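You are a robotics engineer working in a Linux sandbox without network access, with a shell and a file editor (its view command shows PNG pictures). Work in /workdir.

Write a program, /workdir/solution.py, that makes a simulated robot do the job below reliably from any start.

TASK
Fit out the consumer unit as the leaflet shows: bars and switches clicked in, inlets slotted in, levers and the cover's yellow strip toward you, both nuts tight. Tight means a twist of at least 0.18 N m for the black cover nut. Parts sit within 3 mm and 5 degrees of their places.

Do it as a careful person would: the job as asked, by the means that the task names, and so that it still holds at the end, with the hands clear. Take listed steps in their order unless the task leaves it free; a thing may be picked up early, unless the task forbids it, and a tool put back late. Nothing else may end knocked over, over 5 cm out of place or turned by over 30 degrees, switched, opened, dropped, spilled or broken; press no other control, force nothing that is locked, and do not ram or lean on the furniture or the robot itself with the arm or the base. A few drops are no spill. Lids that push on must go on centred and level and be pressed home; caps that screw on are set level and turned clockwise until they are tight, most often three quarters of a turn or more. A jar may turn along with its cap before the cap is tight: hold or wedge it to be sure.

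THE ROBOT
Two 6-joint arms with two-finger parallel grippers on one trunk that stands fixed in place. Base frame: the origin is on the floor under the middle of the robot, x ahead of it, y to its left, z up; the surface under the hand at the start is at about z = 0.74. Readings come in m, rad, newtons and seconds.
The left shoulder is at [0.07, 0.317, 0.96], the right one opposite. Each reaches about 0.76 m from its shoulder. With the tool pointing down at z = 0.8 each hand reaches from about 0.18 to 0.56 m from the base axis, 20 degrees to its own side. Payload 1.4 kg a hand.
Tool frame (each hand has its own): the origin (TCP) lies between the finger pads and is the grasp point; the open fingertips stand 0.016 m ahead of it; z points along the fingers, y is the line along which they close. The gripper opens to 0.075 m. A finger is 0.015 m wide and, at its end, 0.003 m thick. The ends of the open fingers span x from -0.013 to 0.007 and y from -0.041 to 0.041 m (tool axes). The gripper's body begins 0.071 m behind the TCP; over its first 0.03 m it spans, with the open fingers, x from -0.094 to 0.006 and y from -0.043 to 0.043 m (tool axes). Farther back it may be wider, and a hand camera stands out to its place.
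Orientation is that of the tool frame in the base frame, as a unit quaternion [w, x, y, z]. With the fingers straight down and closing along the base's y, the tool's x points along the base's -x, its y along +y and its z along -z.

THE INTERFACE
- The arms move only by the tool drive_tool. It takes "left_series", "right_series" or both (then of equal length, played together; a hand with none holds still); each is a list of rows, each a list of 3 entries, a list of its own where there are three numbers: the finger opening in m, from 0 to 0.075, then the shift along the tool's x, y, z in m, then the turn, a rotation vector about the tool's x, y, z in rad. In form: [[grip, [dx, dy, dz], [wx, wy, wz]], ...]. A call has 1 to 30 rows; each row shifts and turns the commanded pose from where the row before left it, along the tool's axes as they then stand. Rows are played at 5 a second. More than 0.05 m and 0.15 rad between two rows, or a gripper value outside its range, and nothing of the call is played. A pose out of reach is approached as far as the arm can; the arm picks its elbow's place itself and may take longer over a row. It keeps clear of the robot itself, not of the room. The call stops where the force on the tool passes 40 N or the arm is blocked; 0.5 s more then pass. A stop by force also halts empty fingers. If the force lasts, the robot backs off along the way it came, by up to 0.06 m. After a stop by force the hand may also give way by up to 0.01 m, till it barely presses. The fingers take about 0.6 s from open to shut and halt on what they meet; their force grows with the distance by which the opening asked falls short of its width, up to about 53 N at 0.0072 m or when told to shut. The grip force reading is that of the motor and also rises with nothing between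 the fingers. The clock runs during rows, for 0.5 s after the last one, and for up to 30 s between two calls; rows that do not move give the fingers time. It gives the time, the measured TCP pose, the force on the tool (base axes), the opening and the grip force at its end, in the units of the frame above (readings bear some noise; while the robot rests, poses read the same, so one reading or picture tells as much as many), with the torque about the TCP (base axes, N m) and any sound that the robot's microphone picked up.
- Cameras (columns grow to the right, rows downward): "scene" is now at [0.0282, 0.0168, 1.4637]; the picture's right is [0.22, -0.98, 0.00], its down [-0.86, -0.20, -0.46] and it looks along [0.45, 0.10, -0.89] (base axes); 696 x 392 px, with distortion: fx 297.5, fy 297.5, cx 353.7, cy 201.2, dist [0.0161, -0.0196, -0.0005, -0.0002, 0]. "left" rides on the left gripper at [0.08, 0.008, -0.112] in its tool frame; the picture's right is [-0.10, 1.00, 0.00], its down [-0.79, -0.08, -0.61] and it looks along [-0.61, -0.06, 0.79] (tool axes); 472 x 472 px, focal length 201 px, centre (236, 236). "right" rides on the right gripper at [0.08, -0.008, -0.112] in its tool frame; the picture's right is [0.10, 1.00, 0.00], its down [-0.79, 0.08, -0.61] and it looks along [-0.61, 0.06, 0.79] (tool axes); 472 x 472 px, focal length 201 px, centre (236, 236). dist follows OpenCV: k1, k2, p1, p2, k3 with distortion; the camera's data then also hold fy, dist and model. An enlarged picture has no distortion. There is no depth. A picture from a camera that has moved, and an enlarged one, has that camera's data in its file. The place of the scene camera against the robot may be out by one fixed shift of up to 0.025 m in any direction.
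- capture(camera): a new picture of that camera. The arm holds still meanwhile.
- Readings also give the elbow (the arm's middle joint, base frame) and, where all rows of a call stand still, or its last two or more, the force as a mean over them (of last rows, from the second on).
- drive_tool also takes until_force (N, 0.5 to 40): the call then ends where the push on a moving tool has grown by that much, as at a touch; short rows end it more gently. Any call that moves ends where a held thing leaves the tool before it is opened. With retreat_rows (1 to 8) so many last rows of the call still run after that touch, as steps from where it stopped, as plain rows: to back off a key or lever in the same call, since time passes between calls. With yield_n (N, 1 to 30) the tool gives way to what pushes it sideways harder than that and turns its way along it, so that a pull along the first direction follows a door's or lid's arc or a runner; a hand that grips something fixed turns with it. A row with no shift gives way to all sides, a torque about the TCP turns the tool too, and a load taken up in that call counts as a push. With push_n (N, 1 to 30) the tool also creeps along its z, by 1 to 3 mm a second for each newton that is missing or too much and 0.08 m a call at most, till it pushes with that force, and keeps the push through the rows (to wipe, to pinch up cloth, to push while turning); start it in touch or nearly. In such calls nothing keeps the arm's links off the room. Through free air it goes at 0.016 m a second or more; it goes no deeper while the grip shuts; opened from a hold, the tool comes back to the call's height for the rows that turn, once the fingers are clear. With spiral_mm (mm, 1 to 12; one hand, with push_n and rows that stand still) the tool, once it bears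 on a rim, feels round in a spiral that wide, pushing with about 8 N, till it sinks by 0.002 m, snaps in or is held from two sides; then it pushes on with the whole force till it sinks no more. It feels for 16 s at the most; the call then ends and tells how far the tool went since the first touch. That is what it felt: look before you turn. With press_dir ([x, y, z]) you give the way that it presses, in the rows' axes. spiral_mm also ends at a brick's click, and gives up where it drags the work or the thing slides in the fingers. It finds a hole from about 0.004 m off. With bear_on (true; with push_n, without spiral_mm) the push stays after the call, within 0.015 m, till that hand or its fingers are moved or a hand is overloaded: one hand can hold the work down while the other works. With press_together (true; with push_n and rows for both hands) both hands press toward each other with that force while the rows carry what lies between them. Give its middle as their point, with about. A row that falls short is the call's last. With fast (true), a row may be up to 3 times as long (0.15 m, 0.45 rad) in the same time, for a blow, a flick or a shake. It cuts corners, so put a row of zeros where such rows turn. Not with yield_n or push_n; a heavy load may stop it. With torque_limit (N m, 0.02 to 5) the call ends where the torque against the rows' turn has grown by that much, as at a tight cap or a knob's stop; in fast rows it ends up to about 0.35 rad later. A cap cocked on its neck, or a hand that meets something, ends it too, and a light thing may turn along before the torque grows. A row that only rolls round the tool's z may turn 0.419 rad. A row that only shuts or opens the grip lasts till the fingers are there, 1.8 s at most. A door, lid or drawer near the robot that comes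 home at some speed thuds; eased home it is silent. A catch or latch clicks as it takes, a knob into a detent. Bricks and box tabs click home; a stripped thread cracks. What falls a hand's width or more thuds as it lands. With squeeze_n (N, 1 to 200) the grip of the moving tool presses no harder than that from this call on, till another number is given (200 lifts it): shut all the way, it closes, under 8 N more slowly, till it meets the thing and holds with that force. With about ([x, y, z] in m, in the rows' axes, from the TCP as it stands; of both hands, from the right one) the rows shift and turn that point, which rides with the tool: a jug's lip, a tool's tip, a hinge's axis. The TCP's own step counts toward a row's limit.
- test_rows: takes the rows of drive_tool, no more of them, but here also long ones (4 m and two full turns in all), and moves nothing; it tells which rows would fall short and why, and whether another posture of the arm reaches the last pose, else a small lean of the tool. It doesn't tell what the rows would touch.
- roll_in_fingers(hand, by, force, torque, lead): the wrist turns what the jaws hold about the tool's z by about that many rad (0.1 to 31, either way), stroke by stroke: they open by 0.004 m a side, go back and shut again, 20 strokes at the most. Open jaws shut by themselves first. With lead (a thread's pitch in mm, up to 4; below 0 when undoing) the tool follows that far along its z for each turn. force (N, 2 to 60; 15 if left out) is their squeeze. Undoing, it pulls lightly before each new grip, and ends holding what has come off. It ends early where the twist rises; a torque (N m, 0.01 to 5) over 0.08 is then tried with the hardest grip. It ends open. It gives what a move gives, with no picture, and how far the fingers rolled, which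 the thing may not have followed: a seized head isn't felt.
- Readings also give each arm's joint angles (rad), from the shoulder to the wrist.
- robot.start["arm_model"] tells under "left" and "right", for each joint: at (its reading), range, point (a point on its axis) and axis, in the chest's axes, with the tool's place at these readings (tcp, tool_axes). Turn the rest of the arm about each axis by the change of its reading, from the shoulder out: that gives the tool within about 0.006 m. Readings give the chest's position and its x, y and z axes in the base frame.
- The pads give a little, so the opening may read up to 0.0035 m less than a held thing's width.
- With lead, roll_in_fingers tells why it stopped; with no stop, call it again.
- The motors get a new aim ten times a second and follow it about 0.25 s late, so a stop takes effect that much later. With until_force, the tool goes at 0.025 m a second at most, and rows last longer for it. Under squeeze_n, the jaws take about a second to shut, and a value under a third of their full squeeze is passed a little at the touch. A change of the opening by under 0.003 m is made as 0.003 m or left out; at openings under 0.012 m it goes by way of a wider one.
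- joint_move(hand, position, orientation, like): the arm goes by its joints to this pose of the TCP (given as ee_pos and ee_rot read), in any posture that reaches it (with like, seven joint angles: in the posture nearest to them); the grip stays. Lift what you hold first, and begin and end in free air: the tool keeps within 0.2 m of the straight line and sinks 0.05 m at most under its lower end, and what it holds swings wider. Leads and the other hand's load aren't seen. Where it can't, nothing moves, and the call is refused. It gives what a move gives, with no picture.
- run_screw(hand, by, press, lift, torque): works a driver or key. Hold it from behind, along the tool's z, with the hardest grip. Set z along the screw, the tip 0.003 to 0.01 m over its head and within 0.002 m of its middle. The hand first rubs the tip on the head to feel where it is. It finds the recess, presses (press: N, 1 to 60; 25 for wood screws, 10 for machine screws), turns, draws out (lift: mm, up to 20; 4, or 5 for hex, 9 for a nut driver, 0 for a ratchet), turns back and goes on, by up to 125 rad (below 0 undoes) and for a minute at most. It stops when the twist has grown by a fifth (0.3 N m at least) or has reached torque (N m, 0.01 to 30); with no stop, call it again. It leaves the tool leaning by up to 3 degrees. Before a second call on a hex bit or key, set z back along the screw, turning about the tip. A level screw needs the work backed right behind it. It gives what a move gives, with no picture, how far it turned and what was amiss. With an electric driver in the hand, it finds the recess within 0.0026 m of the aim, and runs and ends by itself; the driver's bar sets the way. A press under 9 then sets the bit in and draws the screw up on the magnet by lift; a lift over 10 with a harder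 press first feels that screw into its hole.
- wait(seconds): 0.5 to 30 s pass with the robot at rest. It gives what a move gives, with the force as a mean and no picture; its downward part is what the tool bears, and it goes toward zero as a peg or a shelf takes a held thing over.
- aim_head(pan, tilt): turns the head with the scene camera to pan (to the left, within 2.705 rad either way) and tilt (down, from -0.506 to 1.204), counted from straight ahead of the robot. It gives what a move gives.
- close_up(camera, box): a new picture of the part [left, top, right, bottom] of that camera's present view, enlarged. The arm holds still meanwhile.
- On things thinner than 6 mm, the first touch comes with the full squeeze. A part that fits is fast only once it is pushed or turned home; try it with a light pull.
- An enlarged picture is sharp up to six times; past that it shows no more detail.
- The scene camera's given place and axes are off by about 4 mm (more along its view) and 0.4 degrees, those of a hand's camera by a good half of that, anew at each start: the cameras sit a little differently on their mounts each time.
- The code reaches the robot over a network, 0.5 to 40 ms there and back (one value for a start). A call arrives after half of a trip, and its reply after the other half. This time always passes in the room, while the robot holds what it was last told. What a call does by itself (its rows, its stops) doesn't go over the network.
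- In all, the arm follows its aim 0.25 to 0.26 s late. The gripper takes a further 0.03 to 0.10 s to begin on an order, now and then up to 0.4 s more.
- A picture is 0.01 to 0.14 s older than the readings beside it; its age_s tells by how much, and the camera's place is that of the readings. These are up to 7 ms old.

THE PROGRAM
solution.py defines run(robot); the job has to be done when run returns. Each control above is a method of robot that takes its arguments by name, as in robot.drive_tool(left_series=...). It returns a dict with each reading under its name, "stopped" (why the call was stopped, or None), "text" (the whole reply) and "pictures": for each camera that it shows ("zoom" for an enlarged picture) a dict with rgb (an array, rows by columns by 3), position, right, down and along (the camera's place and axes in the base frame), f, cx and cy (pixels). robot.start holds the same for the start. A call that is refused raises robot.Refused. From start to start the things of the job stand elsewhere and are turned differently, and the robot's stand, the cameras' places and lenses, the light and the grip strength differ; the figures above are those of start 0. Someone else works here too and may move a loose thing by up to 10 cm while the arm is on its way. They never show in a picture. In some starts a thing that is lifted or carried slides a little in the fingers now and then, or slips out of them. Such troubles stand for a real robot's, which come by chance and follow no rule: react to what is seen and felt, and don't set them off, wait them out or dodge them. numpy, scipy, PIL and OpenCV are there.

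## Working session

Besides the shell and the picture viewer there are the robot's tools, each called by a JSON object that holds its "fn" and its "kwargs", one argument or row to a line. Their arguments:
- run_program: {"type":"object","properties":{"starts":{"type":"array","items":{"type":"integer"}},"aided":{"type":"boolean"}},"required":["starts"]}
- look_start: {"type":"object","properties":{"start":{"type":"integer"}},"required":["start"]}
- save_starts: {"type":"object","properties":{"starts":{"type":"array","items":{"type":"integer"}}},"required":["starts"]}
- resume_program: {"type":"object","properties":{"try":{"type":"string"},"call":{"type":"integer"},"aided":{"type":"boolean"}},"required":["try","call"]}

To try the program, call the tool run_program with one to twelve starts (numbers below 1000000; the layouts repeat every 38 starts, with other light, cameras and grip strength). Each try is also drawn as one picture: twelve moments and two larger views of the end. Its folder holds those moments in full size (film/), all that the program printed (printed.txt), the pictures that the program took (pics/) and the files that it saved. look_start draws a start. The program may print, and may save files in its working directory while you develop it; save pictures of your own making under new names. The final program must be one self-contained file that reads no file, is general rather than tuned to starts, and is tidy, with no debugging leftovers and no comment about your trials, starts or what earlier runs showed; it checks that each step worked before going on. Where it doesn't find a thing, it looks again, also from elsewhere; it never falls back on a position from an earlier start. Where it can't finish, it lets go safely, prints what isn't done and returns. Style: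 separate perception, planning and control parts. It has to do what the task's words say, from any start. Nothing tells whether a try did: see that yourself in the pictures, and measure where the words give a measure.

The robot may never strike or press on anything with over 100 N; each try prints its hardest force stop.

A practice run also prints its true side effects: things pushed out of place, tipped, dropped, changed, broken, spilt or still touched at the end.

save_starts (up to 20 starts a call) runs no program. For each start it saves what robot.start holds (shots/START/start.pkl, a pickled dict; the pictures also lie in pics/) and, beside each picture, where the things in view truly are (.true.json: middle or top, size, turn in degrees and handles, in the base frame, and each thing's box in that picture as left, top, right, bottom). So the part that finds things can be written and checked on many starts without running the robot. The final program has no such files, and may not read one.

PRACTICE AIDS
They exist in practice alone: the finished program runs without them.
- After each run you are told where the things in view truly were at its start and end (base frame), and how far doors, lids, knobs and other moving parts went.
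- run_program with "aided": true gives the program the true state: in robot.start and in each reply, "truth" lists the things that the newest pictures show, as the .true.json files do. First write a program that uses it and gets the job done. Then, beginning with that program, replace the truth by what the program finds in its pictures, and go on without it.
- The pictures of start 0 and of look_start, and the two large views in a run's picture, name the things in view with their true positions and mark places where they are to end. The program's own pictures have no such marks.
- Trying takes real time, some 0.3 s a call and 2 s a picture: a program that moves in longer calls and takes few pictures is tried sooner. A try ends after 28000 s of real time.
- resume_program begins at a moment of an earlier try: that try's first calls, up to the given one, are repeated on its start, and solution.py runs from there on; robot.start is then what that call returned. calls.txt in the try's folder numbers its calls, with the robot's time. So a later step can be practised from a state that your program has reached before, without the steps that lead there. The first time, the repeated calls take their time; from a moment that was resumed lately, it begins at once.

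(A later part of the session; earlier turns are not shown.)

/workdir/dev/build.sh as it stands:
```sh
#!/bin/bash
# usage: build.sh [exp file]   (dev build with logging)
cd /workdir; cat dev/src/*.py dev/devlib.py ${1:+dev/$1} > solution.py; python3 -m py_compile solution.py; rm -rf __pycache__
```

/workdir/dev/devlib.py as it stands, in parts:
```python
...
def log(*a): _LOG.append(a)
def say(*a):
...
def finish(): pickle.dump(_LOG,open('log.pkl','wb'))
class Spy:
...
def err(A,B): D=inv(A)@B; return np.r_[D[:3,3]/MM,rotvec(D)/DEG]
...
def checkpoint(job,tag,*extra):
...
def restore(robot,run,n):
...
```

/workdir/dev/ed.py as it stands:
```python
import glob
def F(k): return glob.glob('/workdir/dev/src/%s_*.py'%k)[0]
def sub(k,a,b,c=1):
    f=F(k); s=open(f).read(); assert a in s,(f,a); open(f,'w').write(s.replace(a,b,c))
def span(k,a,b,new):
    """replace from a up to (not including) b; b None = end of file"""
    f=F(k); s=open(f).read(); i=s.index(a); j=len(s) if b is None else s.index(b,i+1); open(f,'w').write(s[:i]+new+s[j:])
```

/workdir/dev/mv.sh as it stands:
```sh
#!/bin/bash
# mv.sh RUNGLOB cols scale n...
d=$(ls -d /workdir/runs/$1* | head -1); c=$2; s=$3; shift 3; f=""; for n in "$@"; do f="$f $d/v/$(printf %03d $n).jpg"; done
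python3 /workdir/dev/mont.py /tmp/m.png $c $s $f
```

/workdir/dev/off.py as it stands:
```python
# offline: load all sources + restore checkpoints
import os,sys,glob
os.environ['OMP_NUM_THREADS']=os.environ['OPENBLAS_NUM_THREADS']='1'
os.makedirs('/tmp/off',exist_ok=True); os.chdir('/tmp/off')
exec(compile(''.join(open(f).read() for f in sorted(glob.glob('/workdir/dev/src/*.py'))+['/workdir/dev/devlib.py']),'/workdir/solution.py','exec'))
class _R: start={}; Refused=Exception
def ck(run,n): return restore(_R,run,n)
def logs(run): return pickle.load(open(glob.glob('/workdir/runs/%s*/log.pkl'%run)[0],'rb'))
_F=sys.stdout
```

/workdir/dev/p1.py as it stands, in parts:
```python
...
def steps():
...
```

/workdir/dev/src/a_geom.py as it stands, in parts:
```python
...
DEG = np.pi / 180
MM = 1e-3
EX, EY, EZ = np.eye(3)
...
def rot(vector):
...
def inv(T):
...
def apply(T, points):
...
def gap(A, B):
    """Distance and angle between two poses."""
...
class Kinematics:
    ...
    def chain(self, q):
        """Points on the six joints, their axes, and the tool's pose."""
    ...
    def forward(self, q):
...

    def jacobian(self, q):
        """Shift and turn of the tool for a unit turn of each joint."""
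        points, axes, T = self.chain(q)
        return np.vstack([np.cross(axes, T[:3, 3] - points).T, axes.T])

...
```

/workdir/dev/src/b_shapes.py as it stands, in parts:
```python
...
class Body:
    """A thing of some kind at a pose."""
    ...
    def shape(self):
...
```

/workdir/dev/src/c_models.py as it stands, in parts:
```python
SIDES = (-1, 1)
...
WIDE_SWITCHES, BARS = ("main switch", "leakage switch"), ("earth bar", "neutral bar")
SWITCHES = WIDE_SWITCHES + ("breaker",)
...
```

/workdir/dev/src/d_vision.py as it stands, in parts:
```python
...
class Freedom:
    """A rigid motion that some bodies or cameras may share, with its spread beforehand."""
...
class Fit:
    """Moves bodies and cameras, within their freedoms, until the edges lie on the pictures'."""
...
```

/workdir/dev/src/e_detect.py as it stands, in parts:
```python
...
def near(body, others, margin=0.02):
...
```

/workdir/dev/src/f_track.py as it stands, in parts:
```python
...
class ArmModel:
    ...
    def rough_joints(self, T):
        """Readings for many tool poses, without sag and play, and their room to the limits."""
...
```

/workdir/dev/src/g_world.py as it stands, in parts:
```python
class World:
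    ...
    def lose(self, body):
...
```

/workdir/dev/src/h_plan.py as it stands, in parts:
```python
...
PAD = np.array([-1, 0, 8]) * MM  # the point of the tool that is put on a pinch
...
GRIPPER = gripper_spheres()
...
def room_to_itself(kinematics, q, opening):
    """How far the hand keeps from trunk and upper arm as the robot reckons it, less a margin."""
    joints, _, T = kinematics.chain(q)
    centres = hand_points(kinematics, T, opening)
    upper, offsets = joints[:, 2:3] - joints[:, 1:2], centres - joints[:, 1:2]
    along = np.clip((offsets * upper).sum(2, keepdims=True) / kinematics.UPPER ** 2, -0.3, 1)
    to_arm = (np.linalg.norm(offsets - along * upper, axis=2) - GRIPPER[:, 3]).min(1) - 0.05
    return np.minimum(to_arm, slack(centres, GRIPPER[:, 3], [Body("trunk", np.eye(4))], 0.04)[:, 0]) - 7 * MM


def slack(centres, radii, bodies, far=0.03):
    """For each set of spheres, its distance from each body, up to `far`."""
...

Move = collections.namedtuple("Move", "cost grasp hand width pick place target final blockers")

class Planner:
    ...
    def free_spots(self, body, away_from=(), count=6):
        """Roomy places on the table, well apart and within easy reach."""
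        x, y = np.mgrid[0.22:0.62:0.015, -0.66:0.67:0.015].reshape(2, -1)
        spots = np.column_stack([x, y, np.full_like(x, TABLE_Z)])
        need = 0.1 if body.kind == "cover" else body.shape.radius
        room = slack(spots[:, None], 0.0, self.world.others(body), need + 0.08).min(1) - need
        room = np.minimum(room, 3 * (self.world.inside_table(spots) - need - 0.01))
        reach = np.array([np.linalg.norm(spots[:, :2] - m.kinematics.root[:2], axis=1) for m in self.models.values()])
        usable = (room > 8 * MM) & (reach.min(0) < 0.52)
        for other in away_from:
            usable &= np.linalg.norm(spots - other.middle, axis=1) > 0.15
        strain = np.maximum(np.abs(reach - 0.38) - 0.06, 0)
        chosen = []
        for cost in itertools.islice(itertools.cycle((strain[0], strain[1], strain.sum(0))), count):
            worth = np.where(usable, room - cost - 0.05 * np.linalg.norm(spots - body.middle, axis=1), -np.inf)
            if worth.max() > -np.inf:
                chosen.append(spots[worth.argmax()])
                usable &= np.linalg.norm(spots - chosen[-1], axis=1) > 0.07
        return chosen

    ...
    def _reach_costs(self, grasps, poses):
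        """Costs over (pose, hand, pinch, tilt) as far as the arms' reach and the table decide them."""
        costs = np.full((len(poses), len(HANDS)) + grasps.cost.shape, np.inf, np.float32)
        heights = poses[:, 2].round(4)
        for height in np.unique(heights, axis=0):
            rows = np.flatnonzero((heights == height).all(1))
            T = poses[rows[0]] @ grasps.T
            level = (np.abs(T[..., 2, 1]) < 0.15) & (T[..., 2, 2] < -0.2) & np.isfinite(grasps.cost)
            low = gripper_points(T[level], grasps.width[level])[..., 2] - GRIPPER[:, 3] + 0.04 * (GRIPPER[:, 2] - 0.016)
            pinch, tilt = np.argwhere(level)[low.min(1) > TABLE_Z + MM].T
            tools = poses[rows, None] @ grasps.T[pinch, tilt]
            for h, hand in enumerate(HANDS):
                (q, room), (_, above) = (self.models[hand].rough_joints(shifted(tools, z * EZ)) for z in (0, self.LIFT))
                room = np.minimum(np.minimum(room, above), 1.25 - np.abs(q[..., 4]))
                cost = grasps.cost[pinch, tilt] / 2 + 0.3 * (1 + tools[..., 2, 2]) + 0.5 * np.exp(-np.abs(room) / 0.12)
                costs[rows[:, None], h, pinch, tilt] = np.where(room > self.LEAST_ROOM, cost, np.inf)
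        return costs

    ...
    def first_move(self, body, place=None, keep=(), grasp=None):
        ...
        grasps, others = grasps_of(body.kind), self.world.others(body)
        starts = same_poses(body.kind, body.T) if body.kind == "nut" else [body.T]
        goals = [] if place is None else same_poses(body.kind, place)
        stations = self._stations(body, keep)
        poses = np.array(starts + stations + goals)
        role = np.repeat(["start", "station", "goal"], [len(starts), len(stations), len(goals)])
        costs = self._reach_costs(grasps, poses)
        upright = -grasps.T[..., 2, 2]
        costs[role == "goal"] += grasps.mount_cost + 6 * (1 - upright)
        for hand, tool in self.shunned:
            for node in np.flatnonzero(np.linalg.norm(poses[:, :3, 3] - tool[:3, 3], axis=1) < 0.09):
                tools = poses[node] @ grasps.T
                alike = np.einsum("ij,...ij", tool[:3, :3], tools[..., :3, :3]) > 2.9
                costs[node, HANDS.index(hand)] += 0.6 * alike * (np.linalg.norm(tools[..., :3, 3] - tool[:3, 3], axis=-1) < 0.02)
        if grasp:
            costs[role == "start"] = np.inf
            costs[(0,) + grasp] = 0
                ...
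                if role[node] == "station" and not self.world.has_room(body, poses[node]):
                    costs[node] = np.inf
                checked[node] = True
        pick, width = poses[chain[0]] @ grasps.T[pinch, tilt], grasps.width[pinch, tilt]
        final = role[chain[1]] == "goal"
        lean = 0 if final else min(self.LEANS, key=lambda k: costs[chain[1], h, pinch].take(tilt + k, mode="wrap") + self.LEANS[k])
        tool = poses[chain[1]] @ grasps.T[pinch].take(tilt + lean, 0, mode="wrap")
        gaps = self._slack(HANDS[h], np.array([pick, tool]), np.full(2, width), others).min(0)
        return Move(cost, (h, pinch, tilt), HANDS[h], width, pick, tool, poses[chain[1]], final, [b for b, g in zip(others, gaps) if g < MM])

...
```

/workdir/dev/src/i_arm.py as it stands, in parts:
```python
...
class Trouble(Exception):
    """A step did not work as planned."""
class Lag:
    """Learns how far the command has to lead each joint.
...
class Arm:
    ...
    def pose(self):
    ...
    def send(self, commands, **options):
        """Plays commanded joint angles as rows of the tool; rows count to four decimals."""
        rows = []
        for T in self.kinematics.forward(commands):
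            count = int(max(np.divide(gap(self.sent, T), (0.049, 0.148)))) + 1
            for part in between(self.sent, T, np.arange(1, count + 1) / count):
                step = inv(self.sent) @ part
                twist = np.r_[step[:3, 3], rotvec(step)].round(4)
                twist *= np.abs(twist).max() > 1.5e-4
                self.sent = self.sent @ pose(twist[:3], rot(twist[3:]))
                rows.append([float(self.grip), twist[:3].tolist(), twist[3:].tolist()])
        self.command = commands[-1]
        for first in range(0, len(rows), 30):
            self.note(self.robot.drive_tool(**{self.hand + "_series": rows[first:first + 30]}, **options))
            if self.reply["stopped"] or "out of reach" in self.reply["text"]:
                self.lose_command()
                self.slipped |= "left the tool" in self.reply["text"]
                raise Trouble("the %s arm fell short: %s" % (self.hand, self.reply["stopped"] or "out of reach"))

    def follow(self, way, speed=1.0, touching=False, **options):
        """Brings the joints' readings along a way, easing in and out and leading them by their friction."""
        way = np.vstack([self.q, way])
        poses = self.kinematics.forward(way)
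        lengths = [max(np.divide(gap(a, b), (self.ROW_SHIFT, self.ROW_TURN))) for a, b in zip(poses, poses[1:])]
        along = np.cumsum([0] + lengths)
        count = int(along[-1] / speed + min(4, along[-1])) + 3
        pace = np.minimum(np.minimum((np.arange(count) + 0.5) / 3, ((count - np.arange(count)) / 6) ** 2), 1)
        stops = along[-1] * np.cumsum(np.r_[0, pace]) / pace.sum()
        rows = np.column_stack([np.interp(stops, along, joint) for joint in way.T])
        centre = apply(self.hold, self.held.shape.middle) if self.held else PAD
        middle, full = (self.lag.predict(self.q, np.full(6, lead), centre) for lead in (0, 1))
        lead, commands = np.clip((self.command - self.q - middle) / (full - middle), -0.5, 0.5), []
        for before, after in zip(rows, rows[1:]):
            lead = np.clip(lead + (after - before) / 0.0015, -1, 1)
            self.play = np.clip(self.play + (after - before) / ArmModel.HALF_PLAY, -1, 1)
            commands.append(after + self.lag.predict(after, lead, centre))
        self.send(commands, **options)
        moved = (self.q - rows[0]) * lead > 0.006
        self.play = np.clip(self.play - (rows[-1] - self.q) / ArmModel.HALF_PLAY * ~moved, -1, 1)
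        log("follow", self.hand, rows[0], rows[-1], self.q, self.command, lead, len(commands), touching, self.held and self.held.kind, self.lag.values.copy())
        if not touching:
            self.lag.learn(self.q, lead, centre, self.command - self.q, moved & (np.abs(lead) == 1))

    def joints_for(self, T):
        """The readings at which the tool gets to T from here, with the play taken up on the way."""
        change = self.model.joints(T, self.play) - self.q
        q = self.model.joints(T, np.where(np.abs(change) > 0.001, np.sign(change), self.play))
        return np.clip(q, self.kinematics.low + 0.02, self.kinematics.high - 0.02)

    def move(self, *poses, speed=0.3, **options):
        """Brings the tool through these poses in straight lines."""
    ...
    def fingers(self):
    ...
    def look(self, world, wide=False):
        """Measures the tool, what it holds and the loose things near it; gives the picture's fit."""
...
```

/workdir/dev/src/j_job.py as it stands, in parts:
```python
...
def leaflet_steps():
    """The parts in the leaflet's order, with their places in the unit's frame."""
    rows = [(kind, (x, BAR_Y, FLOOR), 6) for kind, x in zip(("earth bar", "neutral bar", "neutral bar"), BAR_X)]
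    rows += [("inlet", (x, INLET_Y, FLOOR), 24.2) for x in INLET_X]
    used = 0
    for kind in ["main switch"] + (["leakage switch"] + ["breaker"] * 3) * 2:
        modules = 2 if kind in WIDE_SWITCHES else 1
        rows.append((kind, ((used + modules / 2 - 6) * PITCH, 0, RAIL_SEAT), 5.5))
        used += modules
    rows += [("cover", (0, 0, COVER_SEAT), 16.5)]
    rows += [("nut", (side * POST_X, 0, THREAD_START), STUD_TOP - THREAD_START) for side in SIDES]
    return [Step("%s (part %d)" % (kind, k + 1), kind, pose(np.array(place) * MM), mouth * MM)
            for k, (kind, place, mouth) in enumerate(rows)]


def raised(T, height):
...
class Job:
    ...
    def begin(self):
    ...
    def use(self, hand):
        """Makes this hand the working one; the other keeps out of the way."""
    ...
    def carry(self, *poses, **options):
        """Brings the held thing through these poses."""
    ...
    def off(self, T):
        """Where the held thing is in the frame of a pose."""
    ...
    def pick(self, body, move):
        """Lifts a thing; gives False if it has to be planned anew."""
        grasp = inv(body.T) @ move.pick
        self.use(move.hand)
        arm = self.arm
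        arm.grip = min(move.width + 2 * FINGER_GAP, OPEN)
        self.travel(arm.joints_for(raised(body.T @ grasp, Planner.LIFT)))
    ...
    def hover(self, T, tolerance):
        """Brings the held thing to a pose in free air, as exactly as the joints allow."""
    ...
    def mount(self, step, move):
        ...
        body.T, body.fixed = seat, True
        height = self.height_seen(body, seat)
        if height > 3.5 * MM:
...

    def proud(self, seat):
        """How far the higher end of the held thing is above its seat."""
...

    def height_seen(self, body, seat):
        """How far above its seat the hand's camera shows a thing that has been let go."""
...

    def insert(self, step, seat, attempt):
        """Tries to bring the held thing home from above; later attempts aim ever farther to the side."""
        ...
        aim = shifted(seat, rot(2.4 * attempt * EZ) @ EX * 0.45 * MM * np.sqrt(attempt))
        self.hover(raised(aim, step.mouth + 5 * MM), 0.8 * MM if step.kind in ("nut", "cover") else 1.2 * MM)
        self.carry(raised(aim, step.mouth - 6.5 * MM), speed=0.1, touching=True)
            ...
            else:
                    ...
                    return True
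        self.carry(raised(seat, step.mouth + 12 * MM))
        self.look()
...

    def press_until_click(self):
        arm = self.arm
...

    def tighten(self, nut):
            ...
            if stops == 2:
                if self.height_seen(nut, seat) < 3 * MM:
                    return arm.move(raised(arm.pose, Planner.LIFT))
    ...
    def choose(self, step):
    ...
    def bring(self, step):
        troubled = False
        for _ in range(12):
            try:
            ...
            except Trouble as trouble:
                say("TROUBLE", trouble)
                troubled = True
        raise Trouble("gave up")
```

View /tmp/m2.png

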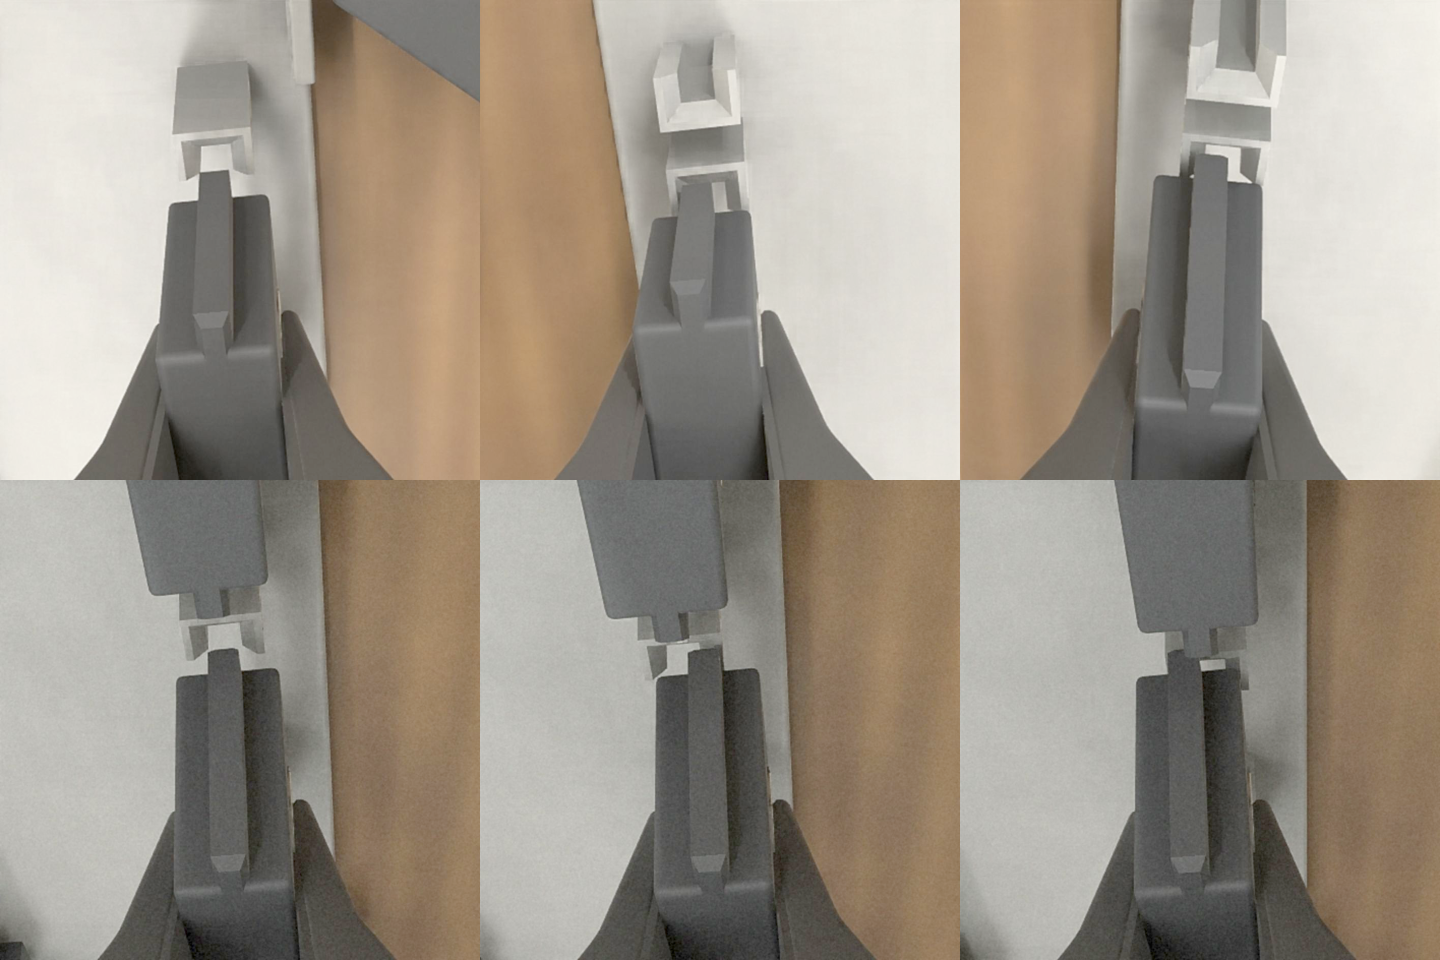

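```bash
cd /workdir; sed -n '222,226p' runs/027_start27/calls.txt | cut -c1-200; cat > /tmp/a.py <<'E'
exec(open('/workdir/dev/off.py').read())
job,step=ck('027_start27',217); body,move=job.choose(step); arm=job.arms['right']
print(move.pick[:3,:3]*10, body.T[:3,:3]*10, move.grasp)
L=[l for l in logs('027_start27') if l[1]=='right']
k=[i for i,l in enumerate(L) if l[0]=='look' and np.linalg.norm(l[5][:3,3]-move.pick[:3,3])<0.02]
for i in k: l=L[i]; print(l[2]/DEG,l[5][:3,3]/MM,l[5][:3,0]*10,l[-1], room_to_itself(arm.kinematics,l[2][None],np.array([.036]))/MM, arm.kinematics.forward(l[2])[:3,3]/MM)
E
python3 /tmp/a.py; dev/mv.sh 027_start27 2 0.55 48 49
```

```text
222 444.8 s close_up
223 444.8 s close_up
224 447.4 s drive_tool
225 447.4 s close_up
226 449.8 s drive_tool
[[ -9.4   3.4   0.0]
 [  3.4   9.4  -0.0]
 [ -0.0   0.0 -10.0]] [[ 1.7  9.9  0.0]
 [-9.9  1.7  0.0]
 [ 0.0  0.0 10.0]] (np.int64(1), np.int64(1), np.int64(54))
[56.1 34.4 18.0 35.4  0.6 73.9] [233.4   1.7 776.2] [-9.4  3.3 -0.0] [-0.1 -0.4  1.4] [21.7] [226.0  26.0 780.2]
[57.8 37.9 11.9 38.0  0.9 45.5] [232.5   1.8 775.7] [-9.8 -1.8 -0.0] [-0.2  0.2  1.6] [19.4] [225.6  26.9 779.3]
[63.8 40.5  7.0 40.2  0.7 -8.2] [233.2   0.4 774.4] [-3.4 -9.4 -0.1] [-0.2 -0.4  1.6] [6.6] [225.8  27.7 778.6]
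[60.6 40.0  8.6 39.3  0.6 19.1] [231.5  -1.2 772.6] [-7.7 -6.4 -0.1] [-0.5  0.5  0.7] [15.6] [224.5  25.1 776.6]
[ 56.3  31.3  24.9  32.4   0.6 104.8] [231.5   0.1 771.2] [-6.4  7.7 -0.0] [-0.3 -0.4  1.0] [12.3] [223.1  24.8 776.0]
```

View /tmp/m.png

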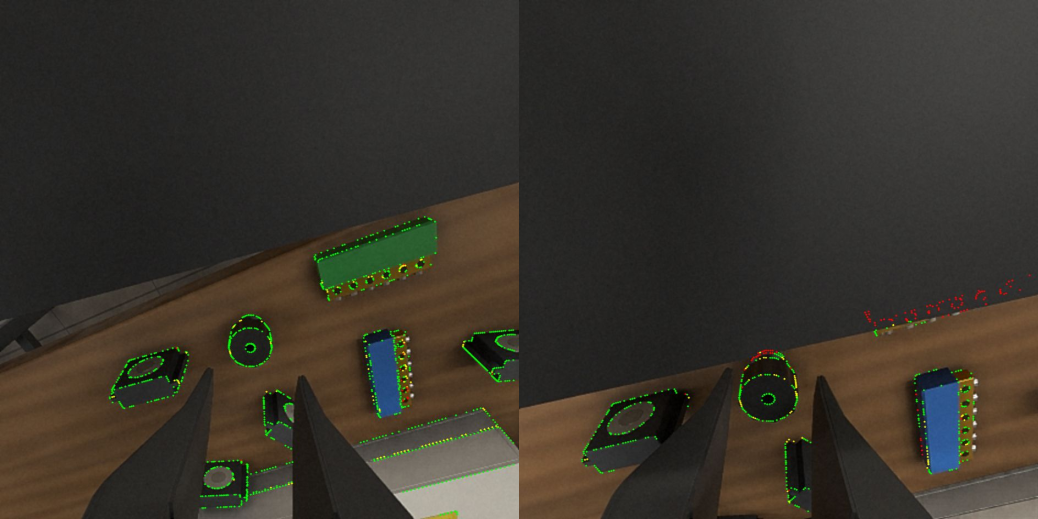

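```bash
cd /workdir
cat > dev/an10.py <<'E'
exec(open('/workdir/dev/off.py').read())
job=ck('027_start27',217)[0]; R=[]
for run in sys.argv[1:]:
  for l in logs(run):
    if l[0]=='follow' and not l[8]:
        K=job.arms[l[1]].kinematics; q0,q1,q=l[2:5]
        sg=np.linalg.norm(np.linalg.solve(K.jacobian(q1),Lag.JITTER),axis=1)
        e=(K.forward(q)-K.forward(q1))[:3,3]; c,s=np.cos(q1[0]),np.sin(q1[0])
        R.append((q1[2]+np.pi/2-0.24,(np.abs(q1-q0)/sg)[1:4].min(),(e[0]*c+e[1]*s)/MM,(e[1]*c-e[0]*s)/MM,e[2]/MM,gap(K.forward(q0),K.forward(q1))[0]/MM))
R=np.array(R)
for b in ((0,.35),(.35,.55),(.55,.8),(.8,1.2),(1.2,3)):
    print(b,end=' ')
    for m in ((0,1),(1,3),(3,8),(8,1e9)):
        r=R[(R[:,0]>b[0])&(R[:,0]<b[1])&(R[:,1]>=m[0])&(R[:,1]<m[1])&(R[:,5]<80)]
        print('| %3d'%len(r),np.sqrt((r[:,2:5]**2).mean(0)) if len(r) else '      -      ',end=' ')
    print()
C=np.array([(l[2][2]+1.33,*((l[5]-l[4])[:3,3]/MM)) for run in sys.argv[1:] for l in logs(run) if l[0]=='look' and np.linalg.norm(l[6][:3])<0.012 and l[4][2,3]<.87])
for b in ((0,.35),(.35,.55),(.55,.8),(.8,1.2),(1.2,3)):
    r=C[(C[:,0]>b[0])&(C[:,0]<b[1])]; print('look',b,len(r),np.sqrt((r[:,1:]**2).mean(0)),np.abs(r[:,1:]).max(initial=0).round(1))
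E
python3 dev/an10.py 027_start22 027_start27 028_start22 028_start27
```

```text
(0, 0.35) |  26 [2.3 0.7 5.0] |  13 [2.3 0.5 5.6] |   6 [1.8 1.0 1.3] |   1 [4.4 3.0 9.1] 
(0.35, 0.55) |  75 [2.3 0.6 4.1] |  30 [1.4 0.7 3.8] |  10 [1.3 0.6 2.4] |   2 [1.7 0.5 5.0] 
(0.55, 0.8) |  14 [2.5 1.0 4.7] |  15 [1.9 0.9 3.0] |   8 [2.0 0.8 6.5] |  14 [1.0 0.8 4.9] 
(0.8, 1.2) |  35 [ 6.2  1.6 13.2] |  39 [ 5.2  1.6 12.9] |  13 [3.2 1.3 8.3] |  27 [2.2 1.0 6.1] 
(1.2, 3) |  12 [1.2 2.8 1.1] |   7 [1.4 1.9 1.0] |  16 [1.1 0.8 0.8] |  93 [1.0 2.0 2.1] 
look (0, 0.35) 31 [1.3 1.4 1.5] 4.1
look (0.35, 0.55) 101 [0.8 0.9 1.0] 3.9
look (0.55, 0.8) 60 [1.0 0.6 1.0] 3.6
look (0.8, 1.2) 82 [0.6 0.4 0.7] 2.3
look (1.2, 3) 134 [0.4 0.4 0.4] 2.6
```

```bash
cd /workdir; python3 dev/an10.py 028_start22 028_start27 | head -5; cat > /tmp/a.py <<'E'
exec(open('/workdir/dev/off.py').read())
job=ck('027_start27',217)[0]
L=[l for l in logs('028_start27') if l[0]=='follow' and l[1]=='left']
for l in L[-26:-8]:
    K=job.arms[l[1]].kinematics; q0,q1,q,c,lead=l[2:7]; e=(K.forward(q)-K.forward(q1))[:3,3]
    print('T' if l[8] else ' ','b%.2f'%(q1[2]+1.33),'want',((q1-q0)*1e3)[1:4].round().astype(int),'err',((q-q1)*1e3)[1:4].round().astype(int),'lag',((c-q)*1e3)[1:4].round().astype(int),lead[1:4],e/MM)
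print((L[-1][-1][:24].reshape(4,6)*1e3)[:,1:4].ravel())
E
python3 /tmp/a.py
```

```text
(0, 0.35) |  20 [2.2 0.7 4.7] |   6 [1.5 0.4 4.2] |   3 [0.5 1.1 1.8] |   0       -       
(0.35, 0.55) |   5 [2.0 0.6 4.0] |   7 [1.5 0.5 2.7] |   3 [0.5 0.7 1.8] |   0       -       
(0.55, 0.8) |   2 [1.3 0.1 0.7] |   6 [1.4 0.7 1.1] |   1 [0.5 0.6 0.1] |   3 [0.9 0.3 3.6] 
(0.8, 1.2) |   0       -       |   0       -       |   0       -       |   2 [0.6 0.8 1.1] 
(1.2, 3) |   1 [2.3 0.8 1.1] |   1 [0.3 1.1 1.4] |   0       -       |  10 [0.4 0.9 1.2] 
  b1.62 want [-671 1195 -405] err [-1  3  0] lag [14  3 -8] [ 1.0  1.0 -1.0] [-1.7  0.1 -0.5]
  b1.71 want [ 128   89 -216] err [ 1 -2  2] lag [13  7 -9] [ 1.0  1.0 -1.0] [-1.2 -1.2  0.1]
  b1.71 want [ 1 -1  2] err [3 1 6] lag [11 -2  2] [1.0 0.1 1.0] [-2.2  1.1 -1.1]
  b1.63 want [-131  -82  210] err [ 2  2 -4] lag [-16 -13  12] [-1.0 -1.0  1.0] [ 0.1 -0.2 -0.9]
  b0.36 want [  709 -1270   311] err [-2 13 -9] lag [19 -8 -1] [ 1.0  1.0 -1.0] [-0.1  1.0 -2.6]
  b0.39 want [ 25  18 -42] err [ 10 -11   7] lag [  8  16 -16] [ 1.0  1.0 -1.0] [-0.6 -0.0 -2.6]
  b0.35 want [ 25 -24  -5] err [ 2 -6 -5] lag [14 -6 -5] [ 1.0 -1.0 -1.0] [ 2.3 -0.9  1.2]
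  b0.37 want [-11  24  -4] err [ 3  1 -3] lag [-26   3  -4] [-1.0  1.0 -1.0] [ 0.3  0.5 -1.9]
T b0.42 want [ -5  49 -45] err [-14  10   0] lag [-10  -6  -7] [-1.0  1.0 -1.0] [0.3 1.2 4.6]
  b0.32 want [  30 -120   91] err [-4 10 -4] lag [ 21 -21  11] [ 1.0 -1.0  1.0] [-1.0 -0.4 -0.5]
  b0.32 want [ 15 -16 -15] err [ -8  11 -16] lag [ 25 -22   9] [ 1.0 -1.0 -1.0] [ 2.1 -1.5  2.1]
  b0.34 want [-1 11  6] err [ 0 24 -8] lag [ -7 -20  15] [-0.1  1.0  1.0] [-2.4  3.3 -6.7]
  b0.35 want [-9 -9 -1] err [ -3 -26  13] lag [-21  15 -12] [-1.0 -1.0  0.1] [ 3.4 -1.2  8.7]
T b0.41 want [  0  80 -62] err [-9  1 -6] lag [12  2 -1] [ 0.3  1.0 -1.0] [ 2.2 -1.0  4.7]
  b0.37 want [-11 -44  69] err [-6 -7 -5] lag [-14  -3  11] [-1.0 -1.0  1.0] [ 3.1 -1.7  5.4]
  b0.15 want [ 127 -215  117] err [ 21 -41  25] lag [ -5  33 -16] [ 1.0 -1.0  1.0] [-0.9 -1.1 -0.3]
  b0.24 want [-65 132 -72] err [ 13 -14   7] lag [-30  16 -14] [-1.0  1.0 -1.0] [-1.0 -0.5 -3.1]
T b0.32 want [-27  90 -69] err [  2 -30  27] lag [-21  32 -34] [-1.0  1.0 -1.0] [-0.1 -0.6  6.5]
[  0.4  -0.5   0.1   4.3   4.2   5.9  85.3  -7.0  -2.3 -14.9 -30.5  13.1]
```

```bash
cd /workdir/dev
python3 - <<'E'
from ed import *
sub('i',"        centre = apply(self.hold, self.held.shape.middle) if self.held else PAD\n","""        if not touching and self.kinematics.bend(rows[-1]) < 0.8:
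            rows = self._with_run_up(rows)
        centre = apply(self.hold, self.held.shape.middle) if self.held else PAD
""")
sub('i',"    def joints_for(self, T):",'''    def _with_run_up(self, rows):
        """Lets a nearly straight arm end by stretching; else its friction would take a side by chance."""
        bend = self.kinematics.bend(rows[-1])
        fold = (np.sqrt(bend ** 2 + 0.035) - bend) * np.array([0, -0.5, 1, -0.5, 0, 0])
        rows = np.vstack([rows, rows[-1], rows[-1]])
        rows[-5:] += np.outer((0.6, 1, 0.5, 0.15, 0), fold)
        return rows

    def joints_for(self, T):''')
sub('a',"    def jacobian(self, q):",'''    def bend(self, q):
        """The elbow's angle from straight."""
        return q[..., 2] + np.pi / 2 - np.arctan2(self.FORE_UP, self.FORE)

    def jacobian(self, q):''')
sub('h',"                cost = grasps.cost[pinch, tilt] / 2 + 0.3 * (1 + tools[..., 2, 2]) + 0.5 * np.exp(-np.abs(room) / 0.12)\n",
"""                cost = grasps.cost[pinch, tilt] / 2 + 0.3 * (1 + tools[..., 2, 2]) + 0.5 * np.exp(-np.abs(room) / 0.12)
                cost += 0.7 * np.exp(-(self.models[hand].kinematics.bend(q) / 0.6) ** 2)
""")
sub('h','grasps.mount_cost + 6 * (1 - upright)','grasps.mount_cost + (2.5 if body.kind in BARS + SWITCHES else 0.7) * (1 - upright)')
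sub('h','    return np.minimum(to_arm, slack(centres, GRIPPER[:, 3], [Body("trunk", np.eye(4))], 0.04)[:, 0]) - 7 * MM',
'''    radii = GRIPPER[:, 3] + 0.026 * (np.arange(len(GRIPPER)) == 0)
    return np.minimum(to_arm, slack(centres, radii, [Body("trunk", np.eye(4))], 0.04)[:, 0]) - 7 * MM''')
sub('h','np.mgrid[0.22:0.62:0.015','np.mgrid[0.235:0.62:0.015')
sub('h','"cost grasp hand width pick place target final blockers"','"cost grasp hand width source pick place target final blockers"')
sub('h','HANDS[h], width, pick, tool,','HANDS[h], width, poses[chain[0]], pick, tool,')
sub('j',"        grasp = inv(body.T) @ move.pick\n","        body.T, grasp = move.source, inv(move.source) @ move.pick\n")
sub('j',"FLOOR), 24.2)","FLOOR), 22.3)")
span('j','        self.hover(raised(aim, step.mouth + 5 * MM)','        self.carry(raised(seat, step.mouth + 12 * MM))','''        if step.kind == "inlet":
            self.rock_in(raised(aim, step.mouth))
        else:
            self.hover(raised(aim, step.mouth + 5 * MM), 1.2 * MM if step.kind in BARS + SWITCHES else 0.8 * MM)
            self.carry(raised(aim, step.mouth - 7 * MM), speed=0.1, touching=True)
        self.look()
        say("  seen", err(seat, arm.held_pose), "bend", arm.kinematics.bend(arm.q))
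        if step.kind in BARS + SWITCHES:
            if arm.clicked or np.abs(self.off(seat)[:2]).max() < 2.5 * MM and self.proud(seat) < 7 * MM and self.press_until_click():
                self.carry(seat, touching=True)
                return True
        elif self.proud(seat) < step.mouth - 2 * MM:
            for depth in (2 * MM, 8 * MM):
                self.carry(raised(seat, -depth), speed=0.15, touching=True)
                say("  seat", err(seat, arm.held_pose))
                if self.proud(seat) < 2.5 * MM:
                    return True
''')
sub('j','    def press_until_click(self):','''    def rock_in(self, T):
        """Dips one end of an inlet into its guide, leans it against that, and lets the other end follow."""
        def way(side):
            stages = ((-1.2, 11, 12), (-1.2, 0, 12), (4, -1, 12), (3.5, -4, 0), (0, -9, 0))  # mm out, mm up, degrees
            return np.array([T @ pose((side * x * MM, 0, z * MM), rot(side * angle * DEG * EY)) for x, z, angle in stages])

        above, *rest = max(map(way, SIDES), key=lambda poses: self.arm.model.rough_joints(poses[0] @ inv(self.arm.hold))[1])
        self.hover(above, 1.2 * MM)
        self.carry(*rest, speed=0.15, touching=True)

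    def press_until_click(self):''')
span('j','        height = self.height_seen(body, seat)','    def proud(self, seat):','''        if not self.sits(body, seat):
            self.world.lose(body)
            raise Trouble("the %s has not stayed in its place" % body.kind)

''')
span('j','    def height_seen(self, body, seat):','    def insert(self','''    def sits(self, body, seat):
        """Whether the hand's camera shows a thing in its seat, and not rather some way above it."""
        picture, twin = self.look().picture, Body(body.kind, seat)
        others, seated, high = near(body, self.world.bodies) + self.arm.fingers(), 0, 0
        for twin.T in (raised(seat, height * MM) for height in (0, 5, 10, 20)):
            freedom = Freedom([twin], twin.middle, (0.4 * MM, 0.4 * MM, 2 * MM))
            support = Fit([picture], [twin], [freedom], others, (8, 5, 3)).support()[0]
            if twin.T[2, 3] - seat[2, 3] < 3 * MM:
                seated = max(seated, support)
            else:
                high = max(high, support)
        say("  sits", seated, high)
        return seated > max(0.25, high - 0.15)

''')
sub('j','if self.height_seen(nut, seat) < 3 * MM:','if self.sits(nut, seat):')
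sub('j','for _ in range(12):','for _ in range(10):')
sub('j','                say("TROUBLE", trouble)\n','                say("TROUBLE", trouble); count_trouble(step)\n')
E
cat >> devlib.py <<'E'
_TR=collections.Counter()
def count_trouble(step):
    _TR[step.name]+=1
    if _TR[step.name]>=3: raise KeyError('too many troubles')
E
cat > exp8.py <<'E'

def run(robot):
  job=Job(Spy(robot))
  try:
    job.begin()
    for k in (range(19) if 'start27' not in os.getcwd() else range(3,19)):
        job.bring(job.steps[k])
    job.use(None)
    checkpoint(job,'end')
  except Exception: say(traceback.format_exc())
  finish()
E
cat > sm.py <<'E'
# compact summary of run logs: sm.py RUNGLOB
import sys,glob,re
for d in sorted(g for a in sys.argv[1:] for g in glob.glob('/workdir/runs/%s*/log.txt'%a)):
    out=[d.split('/')[-2]]; last=None; L=open(d).read().split('\n')
    for l in L:
        m=re.match(r' *\d+ .*\(part (\d+)\) call (\d+) (.*?) \[.*\] (left|right) ',l)
        if m:
            if m[1]!=last: out.append(' %s:'%m[1]); last=m[1]
            out.append(m[4][0].upper() if 'final' in l else m[4][0]); call=m[2]
        elif '  seen ' in l: out.append('.')
        elif ' drag ' in l: out.append('~')
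        elif ' stroke ' in l: out.append('S')
        elif '  twist ' in l: out.append('!' if 'True' in l else "'")
        elif 'TROUBLE' in l: out.append('[%s@%s %s]'%(l.split()[0],call,l.split('TROUBLE')[1][1:].replace('the ','')[:75]))
        elif re.match(r'\w*(Error|Trouble|Refused)',l): out.append(' <<'+l[:100]+'>>')
        elif '!!' in l and not any(w in l for w in ('heard: snap [','torque grew','left the tool')): out.append('{'+l.split('!!')[1][:70]+'}')
    t=[l.split()[0] for l in L if re.match(r' *\d+ ',l)]
    print(''.join(out),'T',t[-1] if t else 0)
E
./build.sh exp8.py
```

```text
(no output)
```

{"fn": "run_program", "kwargs": {
  "starts": [27,22]
}}

```text
start 27: the program ran to its end; ended at 1043 s after 724 calls; force stops 0; side effects: none; picture: runs/029_start27/film.png
truly, at the start (base frame, m): cable inlet middle [0.279, 0.171, 0.758], turned -99.0 degrees; cable inlet middle [0.299, 0.029, 0.758], turned -140.0 degrees; cable inlet middle [0.24, -0.049, 0.758], turned 92.0 degrees; cable inlet middle [0.346, -0.038, 0.758], turned -100.0 degrees; white front cover middle [0.483, -0.379, 0.763], turned 157.0 degrees; red main switch middle [0.314, 0.531, 0.758], turned 93.0 degrees; blue earth leakage switch middle [0.534, 0.55, 0.758], turned 167.0 degrees; narrow circuit breaker middle [0.482, 0.283, 0.776], turned -85.0 degrees; narrow circuit breaker middle [0.377, 0.463, 0.776], turned -94.0 degrees; narrow circuit breaker middle [0.336, 0.389, 0.776], turned -82.0 degrees; blue earth leakage switch middle [0.489, 0.393, 0.758], turned 31.0 degrees; narrow circuit breaker middle [0.275, 0.256, 0.776], turned -52.0 degrees; narrow circuit breaker middle [0.38, 0.281, 0.776], turned -100.0 degrees; narrow circuit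 breaker middle [0.379, 0.231, 0.776], turned -85.0 degrees; green earth bar middle [0.208, 0.093, 0.746], turned 95.0 degrees; blue neutral bar middle [0.193, 0.442, 0.746], turned -117.0 degrees
truly, at the end (base frame, m): white front cover middle [0.45, 0.028, 0.786], turned -82.0 degrees; red main switch middle [0.437, 0.117, 0.783], turned -82.0 degrees; blue earth leakage switch middle [0.442, 0.081, 0.783], turned -83.0 degrees; narrow circuit breaker middle [0.45, 0.018, 0.783], turned -82.0 degrees; narrow circuit breaker middle [0.463, -0.072, 0.783], turned -82.0 degrees; narrow circuit breaker middle [0.46, -0.055, 0.783], turned -82.0 degrees; blue earth leakage switch middle [0.454, -0.009, 0.782], turned -83.0 degrees; narrow circuit breaker middle [0.448, 0.036, 0.783], turned -82.0 degrees; narrow circuit breaker middle [0.457, -0.036, 0.782], turned -83.0 degrees; narrow circuit breaker middle [0.445, 0.054, 0.783], turned -82.0 degrees; green earth bar middle [0.208, 0.093, 0.746], turned 95.0 degrees; blue neutral bar middle [0.193, 0.442, 0.746], turned -117.0 degrees; blue neutral bar middle [0.283, 0.099, 0.746], turned -175.0 degrees; black cover nut middle [0.468, -0.11, 0.814], turned 134.0 degrees; black cover nut middle [0.43, 0.163, 0.814], turned 143.0 degrees

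start 22: the program ran to its end; ended at 190 s after 136 calls; force stops 0; side effects: none; picture: runs/029_start22/film.png
truly, at the start (base frame, m): cable inlet middle [0.291, 0.169, 0.758], turned 108.0 degrees; cable inlet middle [0.234, 0.156, 0.758], turned 101.0 degrees; cable inlet middle [0.553, 0.133, 0.758], turned 144.0 degrees; cable inlet middle [0.266, 0.027, 0.758], turned -88.0 degrees; white front cover middle [0.387, -0.382, 0.763], turned -110.0 degrees; red main switch middle [0.603, 0.23, 0.758], turned -100.0 degrees; blue earth leakage switch middle [0.511, 0.412, 0.758], turned 109.0 degrees; narrow circuit breaker middle [0.507, 0.203, 0.776], turned -88.0 degrees; narrow circuit breaker middle [0.374, 0.414, 0.776], turned -87.0 degrees; narrow circuit breaker middle [0.493, 0.297, 0.776], turned -69.0 degrees; blue earth leakage switch middle [0.249, 0.349, 0.758], turned 93.0 degrees; narrow circuit breaker middle [0.363, 0.349, 0.776], turned -94.0 degrees; narrow circuit breaker middle [0.393, 0.273, 0.776], turned -88.0 degrees; narrow circuit breaker middle [0.373, 0.215, 0.776], turned -88.0 degrees; green earth bar middle [0.328, 0.276, 0.746], turned -78.0 degrees; blue neutral bar middle [0.227, 0.461, 0.746], turned -143.0 degrees
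truly, at the end (base frame, m): cable inlet middle [0.291, 0.169, 0.758], turned 108.0 degrees; cable inlet middle [0.234, 0.156, 0.758], turned 101.0 degrees; cable inlet middle [0.553, 0.133, 0.758], turned 144.0 degrees; cable inlet middle [0.266, 0.027, 0.758], turned -88.0 degrees; white front cover middle [0.387, -0.382, 0.763], turned -110.0 degrees; red main switch middle [0.603, 0.23, 0.758], turned -100.0 degrees; blue earth leakage switch middle [0.511, 0.412, 0.758], turned 109.0 degrees; narrow circuit breaker middle [0.507, 0.203, 0.776], turned -88.0 degrees; narrow circuit breaker middle [0.374, 0.414, 0.776], turned -87.0 degrees; narrow circuit breaker middle [0.493, 0.297, 0.776], turned -69.0 degrees; blue earth leakage switch middle [0.249, 0.349, 0.758], turned 93.0 degrees; narrow circuit breaker middle [0.363, 0.349, 0.776], turned -94.0 degrees; narrow circuit breaker middle [0.262, 0.566, 0.776], turned 140.0 degrees; narrow circuit breaker middle [0.373, 0.215, 0.776], turned -88.0 degrees; green earth bar middle [0.383, 0.581, 0.752], turned 81.0 degrees; blue neutral bar middle [0.227, 0.461, 0.746], turned -143.0 degrees
```

```bash
cd /workdir; python3 dev/sm.py 029;  python3 dev/an10.py 029_start22 029_start27
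```

```text
029_start22 1:lllL[147@96 a earth bar is no longer where it was]L[159@114 a earth bar is no longer where it was]L[172@132 a earth bar is no longer where it was][say("TROUBLE",@132 , trouble); count_trouble(step)] <<KeyError: 'too many troubles'>> T 172
029_start27 4:L... 5:L... 6:L.....[248@106 inlet does not go into its place]R. 7:R. 8:lL. 9:lL. 10:L. 11:L. 12:L. 13:lR. 14:L. 15:L.{ 475 drive_tool heard: snap, pop, pop ['heard']} 16:lR.....[824@496 breaker does not go into its place]L.{ 588 drive_tool heard: pop ['heard']} 17:R. 18:L[956@615 fingers did not close on nut]L[975@640 left hand's camera does not show things where they should be]L.. 19:L... T 1092
(0, 0.35) |   3 [1.8 1.3 3.6] |   2 [1.3 1.2 1.5] |   0       -       |   0       -       
(0.35, 0.55) |   0       -       |   3 [1.6 0.3 1.9] |   3 [1.3 0.3 1.2] |   0       -       
(0.55, 0.8) |   1 [0.1 0.5 1.0] |   3 [1.0 1.3 1.4] |  10 [0.9 0.8 1.7] |   8 [1.4 0.7 1.5] 
(0.8, 1.2) |  19 [1.0 0.6 1.2] |  14 [1.4 0.9 1.4] |  15 [1.5 0.6 1.7] |  33 [0.7 0.7 1.3] 
(1.2, 3) |   6 [0.6 0.7 0.6] |   3 [1.4 0.3 0.5] |   8 [0.8 0.6 1.6] |  47 [0.8 0.7 1.1] 
look (0, 0.35) 5 [2.3 3.9 1.6] 6.3
look (0.35, 0.55) 8 [0.8 0.9 0.6] 1.9
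look (0.55, 0.8) 23 [0.4 0.4 0.6] 1.1
look (0.8, 1.2) 67 [0.4 0.4 0.5] 1.3
look (1.2, 3) 81 [0.4 0.4 0.3] 1.7
```

```bash
cd /workdir; f=runs/029_start27/log.txt; awk '$1>=70 && $1<=345' $f | grep -e '(part' -e seen -e ' seat' | cut -c1-90; awk '$1>=728 && $1<=905' $f | grep -e '(part' -e seen -e pressed -e '!!' -e sits -e refit | cut -c1-100;  awk '$1>=940 && $1<=990' $f | cut -c1-130 | grep -v CK; grep wood runs/029_start22/log.txt
```

```text
  96   seen [-1.3  3.1 21.7  0.8  0.3  0.1] bend 0.98
 107   seen [-1.1  3.6 21.9  0.6 -0.3  0.2] bend 0.98
 117   seen [ 1.7 -0.3 14.7 -0.5 -0.5 -0.4] bend 0.97
 119   seat [ 1.6 -0.1 -1.8 -0.2 -0.2 -0.2]
 124 inlet (part 5) call 75 inlet [284.7 152.6 758.0] left 1.20 final tilt 20 14.80
 151   seen [ 1.0  2.6 22.0  0.1 -0.6 -0.0] bend 0.86
 160   seen [-0.7  5.0 22.2  0.7 -0.5  0.4] bend 0.87
 169   seen [ 1.3 -0.3 14.5 -0.2 -0.3  0.2] bend 0.87
 172   seat [ 0.8 -0.1 -0.4 -0.2 -0.1 -0.0]
 177 inlet (part 6) call 106 inlet [303.9  11.3 758.0] left 1.34 final tilt 30 14.80
 202   seen [ 0.5  5.8 22.2  1.1 -0.9  0.1] bend 0.78
 211   seen [ 0.4  3.9 22.1  0.5 -0.7  0.1] bend 0.76
 223   seen [ 2.2  2.7 22.0  0.8 -0.6 -0.2] bend 0.79
 232   seen [ 0.6  4.6 22.0  0.4 -1.0  0.2] bend 0.77
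 245   seen [-0.0  3.0 22.4 -0.2 -0.9 -0.2] bend 0.78
 280 inlet (part 6) call 172 inlet [265.4 -32.3 758.0] right 1.66 final tilt 20 14.80
 315   seen [-0.2 -0.4 14.7 -0.1  0.2 -0.3] bend 0.45
 317   seat [-0.0 -0.1 -1.1 -0.1  0.1 -0.2]
 321 inlet (part 7) call 196 inlet [351.1 -56.2 758.0] right 2.80 final tilt 20 44.00
 344   seen [-0.4  1.1 14.7  0.3  0.1 -0.2] bend 0.56
 728    !! 475 drive_tool heard: snap, pop, pop ['heard']
 728   pressed 25 [ 4.1 -2.8 25.0] True
 732    !! 476 drive_tool heard: snap ['heard']
 732    !! 477 drive_tool heard: snap ['heard']
 734   sits 0.87 0.28
 735 breaker (part 16) call 479 breaker [382.1 445.4 776.5] left 2.20  tilt 5 44.20
 760 breaker (part 16) call 496 breaker [280.0 -46.6 776.5] right 1.17 final tilt 5 44.20
 790   seen [-0.3  0.1  9.3  0.1  0.1 -0.3] bend 0.95
 799   seen [-0.4  0.1  9.9  0.1 -0.0 -0.2] bend 0.94
 807   seen [-0.3  0.4  9.5  0.4  0.2 -0.3] bend 0.95
 813   seen [-0.3  0.2 10.0  0.3 -0.1 -0.2] bend 0.94
 822   seen [-0.4  0.5  9.5  0.5  0.2 -0.3] bend 0.96
 858 breaker (part 16) call 563 breaker [ 294.0 -119.2  776.5] left 1.55 final tilt 25 44.20
 890   seen [ 1.4  1.4  6.2  0.2 -0.2  0.2] bend 0.74
 897    !! 587 drive_tool heard: snap ['heard']
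 897   pressed 25 [-1.9  1.9 24.1] True
 900    !! 588 drive_tool heard: pop ['heard']
 901    !! 589 drive_tool heard: snap ['heard']
 903   sits 0.91 0.27
 903 cover (part 17) call 591 cover [ 488.8 -394.9  763.0] right 1.64 final tilt 25 52.80
 940   sits 0.96 0.12
 941 nut (part 18) call 615 nut [558.4 170.5 753.2] left 1.13 final tilt 15 24.00
 951   look #176 l (0.85,230)  corr [-0.6 -1.1 -0.6] 0.1
 954   look #177 l (0.70,187)  corr [0.3 0.1 0.3] 0.1
 954   at [-1.3  0.1 -1.5  0.0  0.2 -0.2]
 956 TROUBLE the fingers did not close on the nut
 966   review nut 0.01 75
 967   found [('nut', array([596.7, 129.7, 753.2]), array([0.0, 0.0, 1.0]), (0.88, np.float64(0.73)))] #178
 967 nut (part 18) call 640 nut [596.7 129.7 753.2] left 1.22 final tilt 30 24.00
 974   look #179 l (0.32,543) RR corr [0.0 0.0 0.0] 0.0
 975 TROUBLE the left hand's camera does not show the things where they should be
 986   found [] #180
 987 nut (part 18) call 660 nut [596.7 129.7 753.2] left 1.23 final tilt 25 24.00
 147   wood earth bar 0.41 444.05
 159   wood earth bar 0.41 444.05
 172   wood earth bar 0.42 444.05
```

```bash
cd /workdir/dev
grep -m1 'CK.*hover' ../runs/029_start27/log.txt; cat > exp11.py <<'E'

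def run(robot):
  job,step,move=restore(robot,'029_start27',57); arm=job.arm; R=job.robot
  try:
    seat=move.target; T=raised(seat,step.mouth)
    for side in (1,-1,1,-1):
      for x,z,a in ((-1.2, 11, 12), (-1.2, 0, 12), (4, -1, 12), (4,-2.5,6), (3.5, -4, 0), (0, -9, 0)):
        P=T@pose((side*x*MM,0,z*MM),rot(side*a*DEG*EY))
        if z>5: job.carry(raised(T,0.012)); job.hover(P,1.2*MM)
        else: job.carry(P,speed=0.15,touching=True)
        e=err(T,arm.held_pose); job.look(); say('st',side,x,z,a,e,err(T,arm.held_pose)[:3],arm.force)
  except Exception: say(traceback.format_exc())
  finish()
E
./build.sh exp11.py; ./mv.sh 029_start27 2 0.55 179 181
```

```text
  87   CK 58 hover
```

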